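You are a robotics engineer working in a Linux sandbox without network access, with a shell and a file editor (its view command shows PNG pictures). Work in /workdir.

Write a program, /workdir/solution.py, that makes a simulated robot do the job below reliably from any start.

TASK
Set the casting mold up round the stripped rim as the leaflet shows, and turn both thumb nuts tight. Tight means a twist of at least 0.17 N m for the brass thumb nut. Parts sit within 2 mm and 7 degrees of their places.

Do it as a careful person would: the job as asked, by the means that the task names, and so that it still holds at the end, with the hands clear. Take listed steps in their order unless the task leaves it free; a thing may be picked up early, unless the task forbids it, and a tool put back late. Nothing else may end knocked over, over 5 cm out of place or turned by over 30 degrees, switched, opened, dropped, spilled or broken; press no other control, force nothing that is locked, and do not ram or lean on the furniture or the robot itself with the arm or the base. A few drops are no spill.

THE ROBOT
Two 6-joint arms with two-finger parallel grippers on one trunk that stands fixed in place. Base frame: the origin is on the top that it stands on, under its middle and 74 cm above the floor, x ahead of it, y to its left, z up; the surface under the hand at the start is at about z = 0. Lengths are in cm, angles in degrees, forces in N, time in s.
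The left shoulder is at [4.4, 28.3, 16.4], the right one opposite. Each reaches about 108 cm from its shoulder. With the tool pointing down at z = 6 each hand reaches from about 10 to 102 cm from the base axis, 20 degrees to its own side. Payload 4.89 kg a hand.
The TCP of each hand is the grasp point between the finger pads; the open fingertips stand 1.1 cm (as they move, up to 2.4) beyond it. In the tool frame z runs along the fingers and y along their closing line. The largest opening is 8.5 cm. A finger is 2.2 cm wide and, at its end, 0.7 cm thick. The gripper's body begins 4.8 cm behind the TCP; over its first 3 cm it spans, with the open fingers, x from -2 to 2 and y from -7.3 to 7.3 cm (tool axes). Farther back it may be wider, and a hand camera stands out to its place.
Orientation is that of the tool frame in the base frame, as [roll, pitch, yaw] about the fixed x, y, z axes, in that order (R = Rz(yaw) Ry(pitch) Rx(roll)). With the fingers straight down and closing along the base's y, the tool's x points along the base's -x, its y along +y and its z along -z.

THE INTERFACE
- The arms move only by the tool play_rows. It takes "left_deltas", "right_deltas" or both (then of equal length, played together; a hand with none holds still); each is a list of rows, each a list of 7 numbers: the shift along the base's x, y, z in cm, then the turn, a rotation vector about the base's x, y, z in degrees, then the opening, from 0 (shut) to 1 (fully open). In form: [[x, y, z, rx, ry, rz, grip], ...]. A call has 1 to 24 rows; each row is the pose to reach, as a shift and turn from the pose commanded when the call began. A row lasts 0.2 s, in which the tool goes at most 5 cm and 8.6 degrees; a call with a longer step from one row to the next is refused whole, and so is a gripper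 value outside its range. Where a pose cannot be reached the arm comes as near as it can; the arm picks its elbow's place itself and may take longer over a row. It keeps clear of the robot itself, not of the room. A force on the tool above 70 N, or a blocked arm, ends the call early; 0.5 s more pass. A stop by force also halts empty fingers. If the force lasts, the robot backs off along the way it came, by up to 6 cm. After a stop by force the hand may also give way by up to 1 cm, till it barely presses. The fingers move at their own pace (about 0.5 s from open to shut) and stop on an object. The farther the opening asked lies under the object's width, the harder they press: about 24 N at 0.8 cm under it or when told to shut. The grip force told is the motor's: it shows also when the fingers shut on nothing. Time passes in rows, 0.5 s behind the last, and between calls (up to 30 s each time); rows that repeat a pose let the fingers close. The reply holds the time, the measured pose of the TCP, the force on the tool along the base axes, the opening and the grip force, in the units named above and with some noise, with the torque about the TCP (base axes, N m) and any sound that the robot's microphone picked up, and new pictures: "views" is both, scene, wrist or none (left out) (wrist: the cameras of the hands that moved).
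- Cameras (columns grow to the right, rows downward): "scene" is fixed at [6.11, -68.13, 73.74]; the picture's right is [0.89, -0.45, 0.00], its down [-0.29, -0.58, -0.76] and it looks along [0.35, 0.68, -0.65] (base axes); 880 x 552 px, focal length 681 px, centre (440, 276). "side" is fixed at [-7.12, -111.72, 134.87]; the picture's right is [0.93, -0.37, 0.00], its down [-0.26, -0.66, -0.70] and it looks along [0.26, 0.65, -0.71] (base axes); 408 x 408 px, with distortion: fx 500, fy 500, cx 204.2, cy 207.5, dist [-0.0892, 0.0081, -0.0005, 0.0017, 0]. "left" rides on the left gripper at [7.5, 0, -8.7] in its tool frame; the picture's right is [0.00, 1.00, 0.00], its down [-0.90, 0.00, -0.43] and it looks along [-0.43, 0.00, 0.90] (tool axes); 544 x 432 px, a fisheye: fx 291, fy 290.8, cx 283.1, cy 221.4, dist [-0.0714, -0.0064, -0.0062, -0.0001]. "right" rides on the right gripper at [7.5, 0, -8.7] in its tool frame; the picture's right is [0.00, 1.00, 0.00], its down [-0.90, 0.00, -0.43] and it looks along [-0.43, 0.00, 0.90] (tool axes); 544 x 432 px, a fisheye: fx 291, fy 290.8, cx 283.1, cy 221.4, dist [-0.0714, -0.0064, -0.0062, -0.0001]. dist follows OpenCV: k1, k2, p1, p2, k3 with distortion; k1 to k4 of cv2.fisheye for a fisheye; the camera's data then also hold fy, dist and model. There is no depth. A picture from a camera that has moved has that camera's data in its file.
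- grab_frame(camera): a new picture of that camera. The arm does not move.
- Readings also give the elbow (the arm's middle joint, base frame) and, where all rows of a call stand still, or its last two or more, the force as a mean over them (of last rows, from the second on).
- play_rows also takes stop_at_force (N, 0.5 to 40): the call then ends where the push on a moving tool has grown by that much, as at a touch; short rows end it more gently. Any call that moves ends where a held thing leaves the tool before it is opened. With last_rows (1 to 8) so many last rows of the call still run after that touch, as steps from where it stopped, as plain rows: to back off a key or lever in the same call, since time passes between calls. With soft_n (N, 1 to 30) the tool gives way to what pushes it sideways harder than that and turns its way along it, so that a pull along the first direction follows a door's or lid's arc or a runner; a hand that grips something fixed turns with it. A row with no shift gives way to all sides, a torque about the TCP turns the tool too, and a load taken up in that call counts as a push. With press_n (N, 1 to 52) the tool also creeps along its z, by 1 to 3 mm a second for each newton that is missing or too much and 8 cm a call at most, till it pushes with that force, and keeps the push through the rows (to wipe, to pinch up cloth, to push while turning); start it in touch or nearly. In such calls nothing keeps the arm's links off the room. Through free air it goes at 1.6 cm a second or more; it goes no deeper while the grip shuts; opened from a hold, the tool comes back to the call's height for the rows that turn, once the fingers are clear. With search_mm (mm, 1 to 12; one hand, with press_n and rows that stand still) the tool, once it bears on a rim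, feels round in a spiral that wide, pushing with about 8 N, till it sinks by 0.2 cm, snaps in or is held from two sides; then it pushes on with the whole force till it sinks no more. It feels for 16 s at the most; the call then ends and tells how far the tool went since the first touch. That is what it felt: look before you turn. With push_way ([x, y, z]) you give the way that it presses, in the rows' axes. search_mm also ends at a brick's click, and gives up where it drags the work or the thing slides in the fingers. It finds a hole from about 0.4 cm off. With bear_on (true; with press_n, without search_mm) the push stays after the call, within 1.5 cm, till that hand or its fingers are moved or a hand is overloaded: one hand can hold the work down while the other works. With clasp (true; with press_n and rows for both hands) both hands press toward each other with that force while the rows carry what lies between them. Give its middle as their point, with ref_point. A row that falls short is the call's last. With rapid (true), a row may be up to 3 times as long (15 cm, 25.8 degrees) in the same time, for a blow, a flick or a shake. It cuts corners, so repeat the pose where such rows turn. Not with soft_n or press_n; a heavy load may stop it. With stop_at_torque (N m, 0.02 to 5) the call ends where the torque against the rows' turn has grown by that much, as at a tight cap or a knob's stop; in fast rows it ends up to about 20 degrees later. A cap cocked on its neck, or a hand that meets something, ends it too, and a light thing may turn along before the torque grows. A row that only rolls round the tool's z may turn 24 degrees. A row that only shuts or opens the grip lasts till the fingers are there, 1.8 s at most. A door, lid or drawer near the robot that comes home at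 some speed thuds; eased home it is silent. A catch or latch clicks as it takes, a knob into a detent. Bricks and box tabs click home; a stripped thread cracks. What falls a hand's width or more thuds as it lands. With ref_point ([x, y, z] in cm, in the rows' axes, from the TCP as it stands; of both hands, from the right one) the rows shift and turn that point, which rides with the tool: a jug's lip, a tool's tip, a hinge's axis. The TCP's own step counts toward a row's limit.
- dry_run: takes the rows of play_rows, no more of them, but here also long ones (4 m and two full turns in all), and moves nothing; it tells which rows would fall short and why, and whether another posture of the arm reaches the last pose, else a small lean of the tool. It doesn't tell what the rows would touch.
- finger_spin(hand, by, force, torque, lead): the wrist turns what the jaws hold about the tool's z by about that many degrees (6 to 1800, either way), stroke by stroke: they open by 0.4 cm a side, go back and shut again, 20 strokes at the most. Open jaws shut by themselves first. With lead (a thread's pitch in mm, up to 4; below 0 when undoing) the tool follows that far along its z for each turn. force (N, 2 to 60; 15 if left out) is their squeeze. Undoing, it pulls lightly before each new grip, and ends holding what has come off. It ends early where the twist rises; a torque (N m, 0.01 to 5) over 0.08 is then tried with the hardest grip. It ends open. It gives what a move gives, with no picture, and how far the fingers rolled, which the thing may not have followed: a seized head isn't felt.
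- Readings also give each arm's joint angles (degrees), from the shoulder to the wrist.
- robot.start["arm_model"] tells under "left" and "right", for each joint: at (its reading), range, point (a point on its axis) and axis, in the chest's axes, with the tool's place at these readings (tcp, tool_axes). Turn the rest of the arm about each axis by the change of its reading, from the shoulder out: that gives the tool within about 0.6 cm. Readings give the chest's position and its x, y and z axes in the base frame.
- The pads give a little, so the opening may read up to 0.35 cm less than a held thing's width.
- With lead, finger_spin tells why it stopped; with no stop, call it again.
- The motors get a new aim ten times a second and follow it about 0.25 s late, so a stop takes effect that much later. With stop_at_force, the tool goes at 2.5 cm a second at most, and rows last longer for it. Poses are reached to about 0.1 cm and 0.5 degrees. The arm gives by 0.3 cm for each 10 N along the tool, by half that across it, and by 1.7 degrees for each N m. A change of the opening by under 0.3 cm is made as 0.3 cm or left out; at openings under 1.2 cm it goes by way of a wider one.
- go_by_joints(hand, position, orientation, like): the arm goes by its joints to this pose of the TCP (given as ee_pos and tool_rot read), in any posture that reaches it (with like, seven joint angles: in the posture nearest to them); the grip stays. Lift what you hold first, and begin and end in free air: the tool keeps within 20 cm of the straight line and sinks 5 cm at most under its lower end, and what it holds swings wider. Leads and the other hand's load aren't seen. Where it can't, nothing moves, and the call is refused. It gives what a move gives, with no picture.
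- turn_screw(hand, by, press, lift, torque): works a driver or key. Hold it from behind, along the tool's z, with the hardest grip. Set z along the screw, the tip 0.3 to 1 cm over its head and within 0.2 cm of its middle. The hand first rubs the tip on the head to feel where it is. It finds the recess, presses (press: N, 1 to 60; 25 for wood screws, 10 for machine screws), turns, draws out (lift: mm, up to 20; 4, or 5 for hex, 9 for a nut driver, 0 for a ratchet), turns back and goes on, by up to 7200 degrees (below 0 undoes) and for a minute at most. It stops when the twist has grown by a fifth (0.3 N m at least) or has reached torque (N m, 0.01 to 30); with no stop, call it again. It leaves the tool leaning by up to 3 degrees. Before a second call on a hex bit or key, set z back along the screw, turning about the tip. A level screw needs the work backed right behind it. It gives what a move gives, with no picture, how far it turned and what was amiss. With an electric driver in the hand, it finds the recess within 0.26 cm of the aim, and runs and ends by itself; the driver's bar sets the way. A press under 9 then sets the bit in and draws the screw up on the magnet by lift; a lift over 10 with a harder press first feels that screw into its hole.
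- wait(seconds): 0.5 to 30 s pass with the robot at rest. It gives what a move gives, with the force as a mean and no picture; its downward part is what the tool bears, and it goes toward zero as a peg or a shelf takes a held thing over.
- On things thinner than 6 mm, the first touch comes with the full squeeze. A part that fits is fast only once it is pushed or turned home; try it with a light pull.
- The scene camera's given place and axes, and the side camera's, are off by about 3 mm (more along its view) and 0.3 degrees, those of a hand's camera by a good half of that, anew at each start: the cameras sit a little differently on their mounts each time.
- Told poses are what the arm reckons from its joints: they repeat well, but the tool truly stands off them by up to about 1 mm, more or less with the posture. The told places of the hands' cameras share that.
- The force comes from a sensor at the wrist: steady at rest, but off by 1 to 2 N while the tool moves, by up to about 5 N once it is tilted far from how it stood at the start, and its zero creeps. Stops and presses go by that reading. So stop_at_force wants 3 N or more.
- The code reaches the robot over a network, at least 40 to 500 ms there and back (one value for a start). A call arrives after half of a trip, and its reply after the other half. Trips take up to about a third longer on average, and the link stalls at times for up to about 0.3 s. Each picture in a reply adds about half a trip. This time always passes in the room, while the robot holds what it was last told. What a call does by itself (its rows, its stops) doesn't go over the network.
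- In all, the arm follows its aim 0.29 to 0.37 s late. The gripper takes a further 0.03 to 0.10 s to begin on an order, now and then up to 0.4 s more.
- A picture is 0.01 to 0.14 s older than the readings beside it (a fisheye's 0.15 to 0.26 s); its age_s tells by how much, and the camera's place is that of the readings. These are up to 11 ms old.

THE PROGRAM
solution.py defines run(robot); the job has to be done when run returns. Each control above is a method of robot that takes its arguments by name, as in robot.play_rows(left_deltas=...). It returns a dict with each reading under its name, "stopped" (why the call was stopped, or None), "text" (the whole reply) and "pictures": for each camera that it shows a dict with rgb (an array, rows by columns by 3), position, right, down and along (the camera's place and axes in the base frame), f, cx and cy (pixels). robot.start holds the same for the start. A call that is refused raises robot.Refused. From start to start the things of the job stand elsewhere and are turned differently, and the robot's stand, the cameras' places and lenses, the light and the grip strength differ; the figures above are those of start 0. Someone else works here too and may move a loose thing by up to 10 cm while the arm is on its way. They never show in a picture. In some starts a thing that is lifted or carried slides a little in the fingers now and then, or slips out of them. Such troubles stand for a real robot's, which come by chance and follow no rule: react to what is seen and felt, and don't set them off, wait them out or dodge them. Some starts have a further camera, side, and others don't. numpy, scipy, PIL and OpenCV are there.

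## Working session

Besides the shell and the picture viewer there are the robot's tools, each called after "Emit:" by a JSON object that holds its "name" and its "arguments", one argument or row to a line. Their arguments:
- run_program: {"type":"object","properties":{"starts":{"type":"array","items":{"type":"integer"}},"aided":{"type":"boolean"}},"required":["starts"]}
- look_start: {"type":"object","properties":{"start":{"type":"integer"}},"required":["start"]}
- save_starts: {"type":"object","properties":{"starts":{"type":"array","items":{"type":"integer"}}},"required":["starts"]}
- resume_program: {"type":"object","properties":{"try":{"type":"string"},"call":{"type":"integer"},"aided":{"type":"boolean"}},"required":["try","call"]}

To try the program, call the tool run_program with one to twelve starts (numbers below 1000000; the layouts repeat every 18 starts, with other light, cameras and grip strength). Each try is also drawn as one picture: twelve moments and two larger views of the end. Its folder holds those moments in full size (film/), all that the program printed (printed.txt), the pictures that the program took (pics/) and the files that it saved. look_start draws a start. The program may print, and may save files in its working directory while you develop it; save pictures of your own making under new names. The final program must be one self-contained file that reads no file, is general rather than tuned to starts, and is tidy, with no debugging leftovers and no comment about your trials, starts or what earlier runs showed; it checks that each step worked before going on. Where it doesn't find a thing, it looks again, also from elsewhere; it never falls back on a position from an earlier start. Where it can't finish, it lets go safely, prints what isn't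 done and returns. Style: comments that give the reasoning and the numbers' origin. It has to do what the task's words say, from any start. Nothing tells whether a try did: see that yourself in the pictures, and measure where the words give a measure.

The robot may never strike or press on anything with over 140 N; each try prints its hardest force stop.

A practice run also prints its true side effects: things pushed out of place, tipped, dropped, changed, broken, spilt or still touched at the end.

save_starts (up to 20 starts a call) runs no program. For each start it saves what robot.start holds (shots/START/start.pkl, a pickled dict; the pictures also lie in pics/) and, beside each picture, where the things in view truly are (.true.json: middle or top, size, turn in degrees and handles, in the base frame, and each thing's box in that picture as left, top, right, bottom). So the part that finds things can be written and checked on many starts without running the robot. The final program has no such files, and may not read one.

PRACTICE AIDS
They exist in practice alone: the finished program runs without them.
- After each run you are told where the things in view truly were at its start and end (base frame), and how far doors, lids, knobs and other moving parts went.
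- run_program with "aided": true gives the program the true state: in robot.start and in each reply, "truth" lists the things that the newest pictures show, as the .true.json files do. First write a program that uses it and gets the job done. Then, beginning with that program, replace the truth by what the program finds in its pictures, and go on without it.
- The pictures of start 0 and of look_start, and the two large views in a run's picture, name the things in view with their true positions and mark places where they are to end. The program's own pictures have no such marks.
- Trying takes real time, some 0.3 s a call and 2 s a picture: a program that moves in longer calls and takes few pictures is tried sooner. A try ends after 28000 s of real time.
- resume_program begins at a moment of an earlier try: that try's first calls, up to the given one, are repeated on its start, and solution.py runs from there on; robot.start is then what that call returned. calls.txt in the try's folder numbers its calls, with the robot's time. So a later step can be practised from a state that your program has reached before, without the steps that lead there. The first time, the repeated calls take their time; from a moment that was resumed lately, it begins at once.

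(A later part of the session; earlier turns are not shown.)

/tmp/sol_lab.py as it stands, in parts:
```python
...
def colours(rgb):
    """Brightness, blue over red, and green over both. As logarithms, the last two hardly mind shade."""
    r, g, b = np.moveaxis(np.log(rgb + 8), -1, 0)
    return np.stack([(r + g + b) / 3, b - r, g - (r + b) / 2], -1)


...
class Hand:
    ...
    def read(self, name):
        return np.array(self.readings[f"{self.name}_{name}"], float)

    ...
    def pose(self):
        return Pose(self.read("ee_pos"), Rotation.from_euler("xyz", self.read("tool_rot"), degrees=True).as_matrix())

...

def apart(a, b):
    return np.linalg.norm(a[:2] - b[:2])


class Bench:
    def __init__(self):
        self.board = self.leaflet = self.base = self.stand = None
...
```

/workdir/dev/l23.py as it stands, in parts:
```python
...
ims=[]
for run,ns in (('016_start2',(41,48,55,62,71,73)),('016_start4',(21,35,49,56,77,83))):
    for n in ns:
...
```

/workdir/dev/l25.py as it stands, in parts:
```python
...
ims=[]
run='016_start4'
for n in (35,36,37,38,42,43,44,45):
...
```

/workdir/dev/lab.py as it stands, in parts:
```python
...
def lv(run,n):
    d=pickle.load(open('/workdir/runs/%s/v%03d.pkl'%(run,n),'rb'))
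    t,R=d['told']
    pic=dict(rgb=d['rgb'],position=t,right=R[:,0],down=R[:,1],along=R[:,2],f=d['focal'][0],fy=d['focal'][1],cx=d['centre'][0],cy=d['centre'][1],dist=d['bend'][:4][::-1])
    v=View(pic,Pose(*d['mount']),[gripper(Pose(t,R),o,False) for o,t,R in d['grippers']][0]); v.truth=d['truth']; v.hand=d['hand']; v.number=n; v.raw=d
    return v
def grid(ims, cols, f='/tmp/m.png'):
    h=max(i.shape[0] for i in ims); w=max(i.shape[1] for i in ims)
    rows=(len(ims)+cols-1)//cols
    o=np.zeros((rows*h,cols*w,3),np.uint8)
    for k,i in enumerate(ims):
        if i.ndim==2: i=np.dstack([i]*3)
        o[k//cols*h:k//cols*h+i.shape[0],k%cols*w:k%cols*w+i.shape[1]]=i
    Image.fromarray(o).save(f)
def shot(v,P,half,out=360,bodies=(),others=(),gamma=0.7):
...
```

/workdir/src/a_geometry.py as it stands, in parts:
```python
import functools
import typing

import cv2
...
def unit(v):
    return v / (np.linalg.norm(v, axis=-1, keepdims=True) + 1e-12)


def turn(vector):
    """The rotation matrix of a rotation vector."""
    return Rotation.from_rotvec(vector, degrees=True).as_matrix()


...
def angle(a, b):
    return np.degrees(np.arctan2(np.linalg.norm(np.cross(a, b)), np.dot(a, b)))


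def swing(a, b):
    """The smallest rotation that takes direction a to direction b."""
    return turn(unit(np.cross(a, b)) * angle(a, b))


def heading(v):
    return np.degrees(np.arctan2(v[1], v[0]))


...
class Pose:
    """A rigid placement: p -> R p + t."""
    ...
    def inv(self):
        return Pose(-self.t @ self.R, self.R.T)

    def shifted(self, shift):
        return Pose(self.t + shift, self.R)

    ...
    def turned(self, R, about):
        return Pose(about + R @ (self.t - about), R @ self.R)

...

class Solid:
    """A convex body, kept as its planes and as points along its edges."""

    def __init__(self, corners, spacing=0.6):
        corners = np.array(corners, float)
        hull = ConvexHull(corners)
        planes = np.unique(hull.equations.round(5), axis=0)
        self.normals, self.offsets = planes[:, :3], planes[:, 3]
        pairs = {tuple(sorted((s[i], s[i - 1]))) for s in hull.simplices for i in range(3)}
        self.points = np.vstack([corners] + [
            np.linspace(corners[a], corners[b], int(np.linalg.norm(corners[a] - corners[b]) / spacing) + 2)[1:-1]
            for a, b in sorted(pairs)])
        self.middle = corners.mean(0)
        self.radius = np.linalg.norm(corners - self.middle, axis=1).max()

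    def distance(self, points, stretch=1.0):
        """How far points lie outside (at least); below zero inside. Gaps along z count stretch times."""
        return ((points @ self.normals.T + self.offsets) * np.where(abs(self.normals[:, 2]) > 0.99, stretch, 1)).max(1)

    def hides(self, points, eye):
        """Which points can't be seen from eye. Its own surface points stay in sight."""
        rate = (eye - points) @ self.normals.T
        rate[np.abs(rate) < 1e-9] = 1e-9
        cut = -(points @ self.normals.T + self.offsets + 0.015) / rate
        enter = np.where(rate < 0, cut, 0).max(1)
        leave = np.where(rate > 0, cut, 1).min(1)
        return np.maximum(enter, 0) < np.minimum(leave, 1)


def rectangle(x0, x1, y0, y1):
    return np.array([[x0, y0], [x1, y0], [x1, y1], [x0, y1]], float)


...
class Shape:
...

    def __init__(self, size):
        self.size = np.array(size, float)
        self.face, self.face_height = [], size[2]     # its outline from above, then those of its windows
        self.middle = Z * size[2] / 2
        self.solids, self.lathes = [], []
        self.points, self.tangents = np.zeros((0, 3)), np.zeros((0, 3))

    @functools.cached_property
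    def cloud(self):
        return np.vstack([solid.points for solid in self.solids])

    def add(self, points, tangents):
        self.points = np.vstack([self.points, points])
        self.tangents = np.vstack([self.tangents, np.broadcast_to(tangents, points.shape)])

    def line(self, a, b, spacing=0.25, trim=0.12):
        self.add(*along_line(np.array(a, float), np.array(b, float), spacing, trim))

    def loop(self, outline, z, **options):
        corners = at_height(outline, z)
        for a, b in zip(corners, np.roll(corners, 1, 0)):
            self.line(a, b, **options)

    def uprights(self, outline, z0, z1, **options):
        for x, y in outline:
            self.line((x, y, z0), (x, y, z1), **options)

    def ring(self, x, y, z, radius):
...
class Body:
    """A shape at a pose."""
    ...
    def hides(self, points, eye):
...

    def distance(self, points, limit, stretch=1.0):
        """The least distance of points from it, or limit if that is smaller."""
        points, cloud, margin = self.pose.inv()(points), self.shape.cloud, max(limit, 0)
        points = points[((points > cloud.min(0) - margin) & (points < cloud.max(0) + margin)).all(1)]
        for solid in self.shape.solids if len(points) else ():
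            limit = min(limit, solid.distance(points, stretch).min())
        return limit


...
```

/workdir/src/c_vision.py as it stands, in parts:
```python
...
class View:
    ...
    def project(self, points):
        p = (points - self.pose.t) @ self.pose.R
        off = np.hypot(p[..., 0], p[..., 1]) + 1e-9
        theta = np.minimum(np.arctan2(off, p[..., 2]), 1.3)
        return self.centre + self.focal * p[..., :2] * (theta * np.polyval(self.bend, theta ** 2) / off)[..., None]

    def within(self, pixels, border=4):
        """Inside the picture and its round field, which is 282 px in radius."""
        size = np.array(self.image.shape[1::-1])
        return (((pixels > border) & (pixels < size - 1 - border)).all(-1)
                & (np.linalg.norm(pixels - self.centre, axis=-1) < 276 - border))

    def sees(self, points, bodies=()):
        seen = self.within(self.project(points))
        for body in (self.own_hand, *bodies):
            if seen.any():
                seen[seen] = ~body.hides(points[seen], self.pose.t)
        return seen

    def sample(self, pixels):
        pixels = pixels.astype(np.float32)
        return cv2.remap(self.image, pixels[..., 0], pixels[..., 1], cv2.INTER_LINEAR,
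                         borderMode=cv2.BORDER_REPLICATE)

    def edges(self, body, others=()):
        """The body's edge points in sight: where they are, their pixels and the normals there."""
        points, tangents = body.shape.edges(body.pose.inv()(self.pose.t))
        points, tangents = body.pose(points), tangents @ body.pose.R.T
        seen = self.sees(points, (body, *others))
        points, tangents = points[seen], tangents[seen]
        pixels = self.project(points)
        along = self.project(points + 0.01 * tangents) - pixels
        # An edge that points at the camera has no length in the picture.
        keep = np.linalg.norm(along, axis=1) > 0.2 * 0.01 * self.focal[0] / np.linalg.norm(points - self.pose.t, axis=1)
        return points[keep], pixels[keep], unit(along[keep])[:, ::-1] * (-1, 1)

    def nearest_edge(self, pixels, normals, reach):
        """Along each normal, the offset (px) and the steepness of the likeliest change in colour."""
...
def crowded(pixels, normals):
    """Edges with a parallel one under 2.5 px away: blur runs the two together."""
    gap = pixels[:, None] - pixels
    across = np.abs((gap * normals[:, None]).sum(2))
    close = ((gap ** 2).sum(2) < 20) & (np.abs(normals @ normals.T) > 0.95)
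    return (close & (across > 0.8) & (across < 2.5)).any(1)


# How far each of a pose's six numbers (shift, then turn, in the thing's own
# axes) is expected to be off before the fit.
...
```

```bash
cd /workdir; cat > dev/l30.py <<'E'
from lab import *
ims=[]
for run,ns in (('016_start2',(47,70,77)),('016_start4',(48,83,86))):
    for n in ns:
        v=lv(run,n); im=v.image.astype(np.uint8).copy(); cv2.putText(im,run+' %d'%n,(3,14),0,0.5,(255,255,255),1); ims.append(im)
grid(ims,3)
E
cd dev && python3 l30.py; grep -h DROP ../runs/016_start[24]/printed.txt
```

```text
DROP 5 short 7 12 [([34.3, 9.7, 2.8], -144.0, 0)] first view 40
DROP 7 long 6 10 [([40.2, 7.3, 1.6], -74.0, 88)] first view 47
DROP 6 short 10 12 [([28.3, -11.8, 0.9], 87.0, 90), ([32.4, 11.6, 0.9], -140.0, 90)] first view 54
DROP 8 long 4 9 [([32.3, 11.4, 1.4], -79.0, 90)] first view 61
DROP 9 frame 6 8 [([39.4, -11.6, 5.4], -90.0, 34)] first view 70
DROP 1 dome 9 10 [([40.2, -2.0, 3.7], -9.0, 94)] first view 20
DROP 2 dome 5 7 [([31.2, 4.0, 1.3], 107.0, 94)] first view 27
DROP 3 rim 5 6 [([23.9, -11.0, 2.3], 30.0, 90)] first view 34
DROP 4 cone 3 7 [([26.8, -7.7, 2.2], 43.0, 0)] first view 41
DROP 10 nut 5 7 [([37.0, 1.9, 3.1], 147.0, 90)] first view 48
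DROP 11 nut 4 7 [([36.6, -2.8, 3.7], -43.0, 0)] first view 55
DROP 5 short 9 11 [([45.5, 7.2, 2.8], 12.0, 180)] first view 62
DROP 7 long 5 10 [([38.3, 9.8, 2.8], -91.0, 0)] first view 69
DROP 6 short 11 12 [([33.2, -5.6, 2.2], 172.0, 93)] first view 76
DROP 8 long 6 9 [] first view 83
```

View /tmp/m.png

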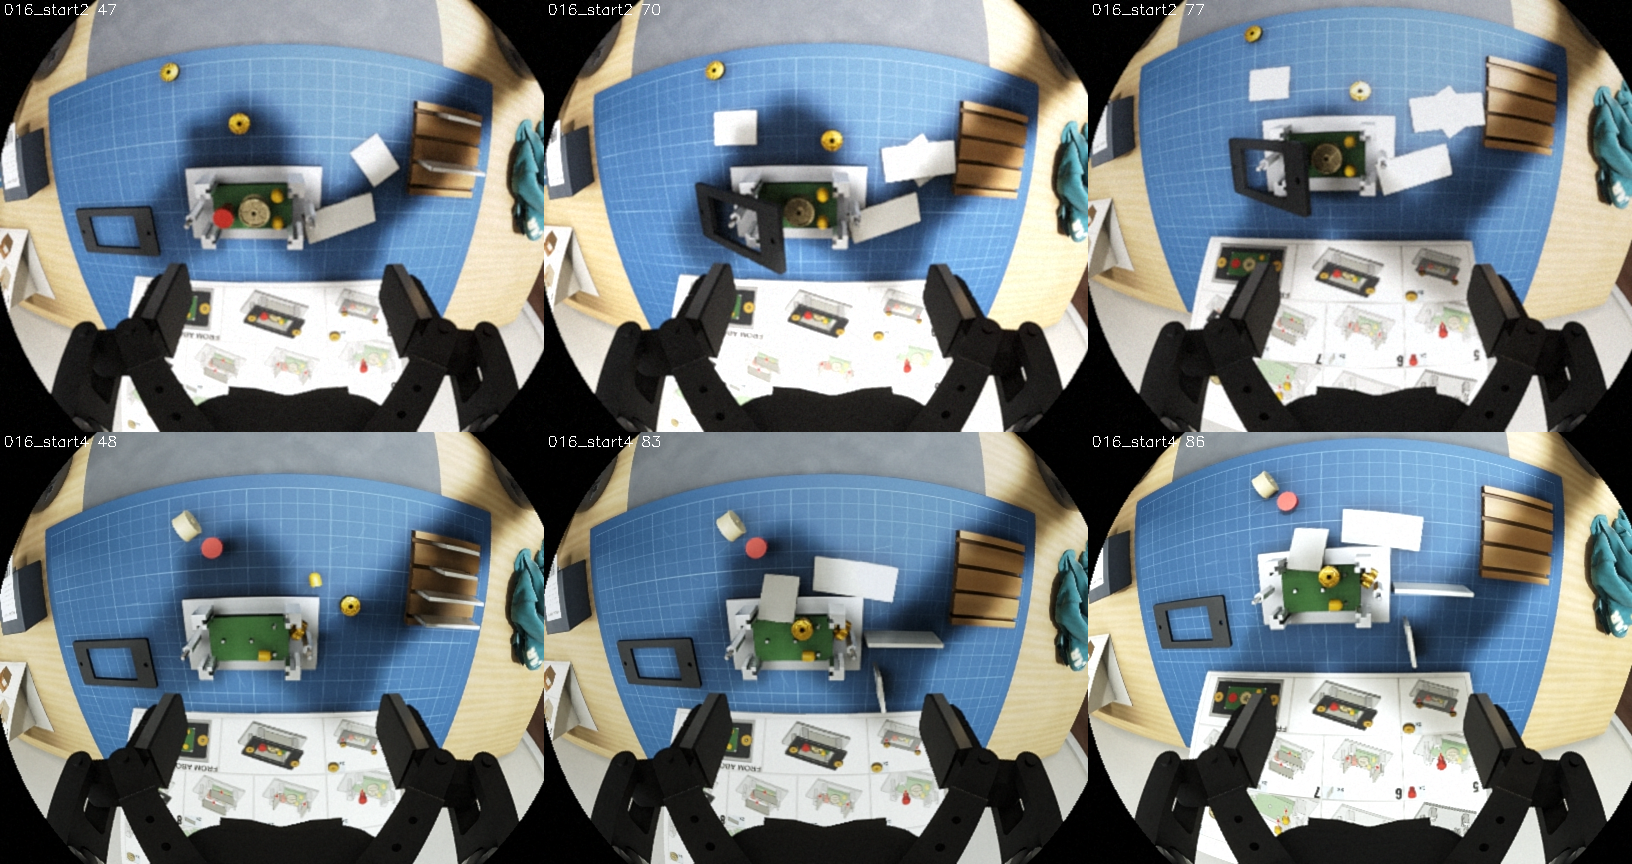

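```bash
cd /workdir; cp -r src dev/src_v1; grep -h "search_mm" runs/01[56]_*/trace.txt | sed 's/.*\] \[/[/' | cut -c1-420 | sort | uniq -c | sort -rn | awk 'NR%6==1' | head -12; grep -h "left the tool" runs/01[56]_*/trace.txt | cut -c1-500 | head -4
```

```text
      1 ['the right tool went since the first touch: [-0.04, -0.04, -0.5]', 'stopped in row 3 (right hand): it sank and bears again, or is held from two sides; the commanded pose is now the measured one']
      1 ['the left tool went since the first touch: [0.02, 0.11, -3.9]', 'stopped in row 3 (left hand): it sank and bears again, or is held from two sides; the commanded pose is now the measured one']
      1 ['the left tool went since the first touch: [-0.62, 0.21, -0.02]']
      1 ['the left tool went since the first touch: [-0.1, 0.0, -0.05]', 'stopped in row 3 (left hand): it sank and bears again, or is held from two sides; the commanded pose is now the measured one']
      1 ['the left tool went since the first touch: [-0.02, 0.05, -3.84]', 'stopped in row 3 (left hand): it sank and bears again, or is held from two sides; the commanded pose is now the measured one']
33 99.3 left play_rows {'left_deltas': 14, 'views': 'wrist'} (40.05 -0.78 10.69 | 180.0 0.1 59.9) 0.59 [-0.5 -0.6 -0.3] ['stopped in row 10 (left hand): the held thing left the tool; the commanded pose is now the measured one']
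166 455.8 left play_rows {'left_deltas': 15, 'views': 'wrist'} (38.21 -3.83 11.24 | -179.9 -0.6 89.6) 7.04 [-0.4 -0.1  0.3] ['stopped in row 12 (left hand): the held thing left the tool; the commanded pose is now the measured one']
24 83.1 left play_rows {'left_deltas': 3, 'press_n': 8, 'search_mm': 3} (38.38 -4.09 7.40 | -180.0 0.2 -90.1) 5.05 [0.3 0.1 0.4] ['the left tool went since the first touch: [0.01, 0.0, -0.47]', 'stopped in row 3 (left hand): the held thing left the tool; the commanded pose is now the measured one']
```

```bash
cd /workdir; python3 - <<'E'
import re
p='src/a_geometry.py'; s=open(p).read()
old=s[s.index('class Solid:'):s.index('def rectangle(')]
new='''class Solid:
    """A convex body, kept as its planes, its triangles and points along its edges."""

    def __init__(self, corners, spacing=0.6):
        corners = np.array(corners, float)
        hull = ConvexHull(corners)
        planes = np.unique(hull.equations.round(5), axis=0)
        self.normals, self.offsets = planes[:, :3], planes[:, 3]
        self.triangles, self.facing = corners[hull.simplices], hull.equations[:, :3]
        pairs = sorted({tuple(sorted((s[i], s[i - 1]))) for s in hull.simplices for i in range(3)})
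        self.points = np.vstack([corners] + [
            np.linspace(a, b, int(np.linalg.norm(a - b) / spacing) + 2)[1:-1] for a, b in corners[np.array(pairs)]])
        self.middle = corners.mean(0)
        self.radius = np.linalg.norm(corners - self.middle, axis=1).max()

    def distance(self, points, stretch=1.0):
        """How far points lie outside (at least); below zero inside. Gaps along z count stretch times."""
        weights = np.where(abs(self.normals[:, 2]) > 0.99, stretch, 1)
        return ((points @ self.normals.T + self.offsets) * weights).max(1)

    def entry(self, eye, rays):
        """How far rays from eye go till they enter it. It is taken a little small, not to hide its own edges."""
        rate = rays @ self.normals.T
        rate[np.abs(rate) < 1e-9] = 1e-9
        cut = -(self.normals @ eye + self.offsets + 0.015) / rate
        enter, leave = np.where(rate < 0, cut, 0).max(1), np.where(rate > 0, cut, np.inf).min(1)
        return np.where(enter < leave, enter, np.inf)


'''
s=s.replace(old,new)
old=s[s.index('    def hides(self, points, eye):\n        back'):s.index('    def distance(self, points, limit')]
new='''    def entry(self, eye, rays):
        eye, rays = self.pose.inv()(eye), rays @ self.pose.R
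        ranges = np.full(len(rays), np.inf)
        for solid in self.shape.solids:
            to = solid.middle - eye
            near = to @ to - (rays @ to) ** 2 < solid.radius ** 2
            if near.any():
                ranges[near] = np.minimum(ranges[near], solid.entry(eye, rays[near]))
        return ranges

'''
s=s.replace(old,new)
s=s.replace('''    def add(self, points, tangents):''','''    @functools.cached_property
    def skin(self):
        """Points spread evenly over its surface, and the outward directions there."""
        triangles = np.vstack([solid.triangles for solid in self.solids])
        facing = np.vstack([solid.facing for solid in self.solids])
        areas = np.linalg.norm(np.cross(*(triangles[:, 1:] - triangles[:, :1]).swapaxes(0, 1)), axis=1).cumsum()
        count = int(min(50 + areas[-1], 220))
        chosen = np.searchsorted(areas, (np.arange(count) + 0.5) / count * areas[-1])
        points = (np.random.default_rng(0).dirichlet((1, 1, 1), count)[..., None] * triangles[chosen]).sum(1)
        outside = np.all([solid.distance(points) > -0.01 for solid in self.solids], 0)
        return points[outside], facing[chosen][outside]

    def add(self, points, tangents):''')
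s=s.replace('''def heading(v):''','''def apart(a, b):
    """The distance of two points as seen from above."""
    return np.linalg.norm(a[:2] - b[:2])


def heading(v):''')
s=s.replace('''    """The smallest rotation that takes direction a to direction b."""
    return turn(unit(np.cross(a, b)) * angle(a, b))''','''    """The smallest rotation that takes direction a to direction b."""
    axis = np.cross(a, b) + 1e-9 * np.cross(a, (0.6, 0.8, 0))      # opposite directions have no axis of their own
    return turn(axis / (np.linalg.norm(axis) + 1e-30) * angle(a, b))''')
open(p,'w').write(s)

p='src/c_vision.py'; s=open(p).read()
s=s.replace('''        seen = self.within(self.project(points))
        for body in (self.own_hand, *bodies):
            if seen.any():
                seen[seen] = ~body.hides(points[seen], self.pose.t)
        return seen
''','''        seen = self.within(self.project(points))
        sight = points - self.pose.t
        for body in (self.own_hand, *bodies):
            seen[seen] = body.entry(self.pose.t, unit(sight[seen])) > np.linalg.norm(sight[seen], axis=1)
        return seen

    def rays(self, pixels):
        slope = (pixels - self.centre) / self.focal
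        angles = np.linspace(0, 1.3, 50)
        theta = np.interp(np.linalg.norm(slope, axis=-1), angles * np.polyval(self.bend, angles ** 2), angles)
        return np.c_[unit(slope) * np.sin(theta)[:, None], np.cos(theta)] @ self.pose.R.T
''')
s=s.replace('''        keep = np.linalg.norm(along, axis=1) > 0.2 * 0.01 * self.focal[0] / np.linalg.norm(points - self.pose.t, axis=1)
''','''        full = 0.01 * self.focal[0] / np.linalg.norm(points - self.pose.t, axis=1)
        keep = np.linalg.norm(along, axis=1) > 0.2 * full
''')
old=s[s.index('# How far each of a pose'):]
new='''# How far each of a pose's six numbers (shift, then turn) is expected to be off before a fit.
FIXED = np.full(6, 1e-4)
ARM = np.full(6, 0.03)      # a camera's place, from one posture of the arm to the next
MOUNT = np.full(6, 0.2)     # a camera on its mount, as the robot's description gives it

# How far (px) each round of a fit looks for edges: from a guess good to 0.15 cm, and to 0.4 cm.
FINE, COARSE = (3, 2, 1.5), (6, 4, 3, 2, 1.5, 1.5)


class Support(typing.NamedTuple):
    """Of a body's edge points in sight, so many lie within 0.8 px of an edge in the pictures."""
    good: int
    seen: int

    @property
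    def share(self):
        """0.6 to 0.95 for a thing in its true place, under 0.45 by chance."""
        return self.good / (self.seen + 5)

    @property
    def margin(self):
        """To compare poses that differ in a few edges only: a hidden edge counts neither for nor against."""
        return self.good - self.seen / 2


def support(views, body, others=()):
    good = seen = 0
    for view in views:
        _, pixels, normals = view.edges(body, others)
        if len(pixels):
            offset, steepness = view.nearest_edge(pixels, normals, 1.5)
            good, seen = good + ((np.abs(offset) < 0.8) & (steepness > 2.5)).sum(), seen + len(pixels)
    return Support(good, seen)


def fit(views, bodies, slack, others=(), reaches=COARSE, axes=np.eye(3), view_slack=FIXED, mount_slack=FIXED):
    """Move the bodies, each as far as its slack along these axes allows, till edges and pictures agree.

    The views may give a little too. Returns what all of them gave alike: the error of the camera's mount.
    """
    body_starts, view_starts = [Body(b.shape, b.pose) for b in bodies], [v.pose for v in views]
    spread = np.concatenate([*slack, *[view_slack] * len(views), mount_slack])
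    steps = np.zeros((len(bodies) + len(views) + 1, 6))
    for reach in reaches:
        rows, misses, weights = [np.zeros((0, steps.size))], [[]], [[]]
        for (k, view), (j, body) in itertools.product(enumerate(views), enumerate(bodies)):
            points, pixels, normals = view.edges(body, [b for b in (*bodies, *others) if b is not body])
            if len(points) < 3:
                continue
            offset, steepness = view.nearest_edge(pixels, normals, reach)
            pull = ((view.project(points[:, None] + 0.01 * np.eye(3)) - pixels[:, None]) * normals[:, None]).sum(2) * 100
            row = np.zeros((len(points), len(steps), 6))
            row[:, j] = np.c_[pull @ axes, np.radians(np.cross(points - body.middle, pull)) @ axes]
            row[:, -1] = row[:, len(bodies) + k] = -np.c_[
                pull @ view.pose.R, np.radians(np.cross(points - view.pose.t, pull)) @ view.pose.R]
            rows.append(row.reshape(len(points), -1))
            misses.append(offset)
            # Grain makes slopes of up to about 2 levels a pixel.
            weights.append(np.clip((steepness - 2) / 6, 0, 1) * np.where(crowded(pixels, normals), 0.2, 1))
        rows, misses, weights = np.vstack(rows), np.concatenate(misses), np.concatenate(weights)
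        change = np.zeros(steps.size)
        for _ in range(6):
            # Neighbouring points err together, so each counts as good to 0.7 px only; far ones fade out.
            w = weights / (1 + ((misses - rows @ change) / (0.35 * reach)) ** 2) ** 2 / 0.7 ** 2
            change = np.linalg.solve(rows.T @ (rows * w[:, None]) + np.diag(spread ** -2.0),
                                     rows.T @ (w * misses) - steps.ravel() / spread ** 2)
        steps += change.reshape(steps.shape)
        for body, start, step in zip(bodies, body_starts, steps):
            body.pose = start.pose.turned(turn(axes @ step[3:]), start.middle).shifted(axes @ step[:3])
        for view, start, step in zip(views, view_starts, steps[len(bodies):] + steps[-1]):
            view.pose = start @ Pose(step[:3], turn(step[3:]))
    return Pose(steps[-1, :3], turn(steps[-1, 3:]))


'''
s=s.replace(old,new)
open(p,'w').write(s)
p='src/a_geometry.py'; s=open(p).read()
s=s.replace('import functools\n','import functools\nimport itertools\n')
open(p,'w').write(s)
E
cat > dev/l31.py <<'E'
from lab import *
# colour statistics of the walls' visible faces, and a close look at nut and rim on their sides
for run,ns,P in (('016_start2',(48,49,50,51),(40.2,7.3,1.6)),('016_start4',(70,71,72,73),(38.3,9.8,2.8)),('016_start4',(63,64,65,66),(45.5,7.2,2.8))):
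    for n in ns:
        v=lv(run,n); print(run,n,colours(v.sample(v.project(np.array([[P]],float))))[0,0].round(2),end=' | ')
    print()
ims=[shot(lv('016_start4',n),(37.0,1.9,3.1),35,250) for n in (49,50,51,52)]+[shot(lv('016_start4',n),(23.9,-11,2.3),45,250) for n in (35,36,37,38)]+[shot(lv('016_start4',n),(36.6,-2.8,3.7),35,250) for n in (56,58)]+[shot(lv('016_start2',n),(38.3,-3.6,4.5),45,250) for n in (48,71)]
grid(ims,4)
E
cd dev; python3 l31.py
```

```text
016_start2 48 [5.56 0.01 0.  ] | 016_start2 49 [ 5.48 -0.01 -0.01] | 016_start2 50 [5.5  0.01 0.01] | 016_start2 51 [ 5.55  0.01 -0.  ] | 
016_start4 70 [5.29 0.11 0.01] | 016_start4 71 [5.06 0.12 0.02] | 016_start4 72 [5.13 0.07 0.02] | 016_start4 73 [4.47 0.04 0.04] | 
016_start4 63 [5.07 0.04 0.02] | 016_start4 64 [4.95 0.04 0.04] | 016_start4 65 [4.92 0.05 0.03] | 016_start4 66 [5.12 0.14 0.02] | 
```

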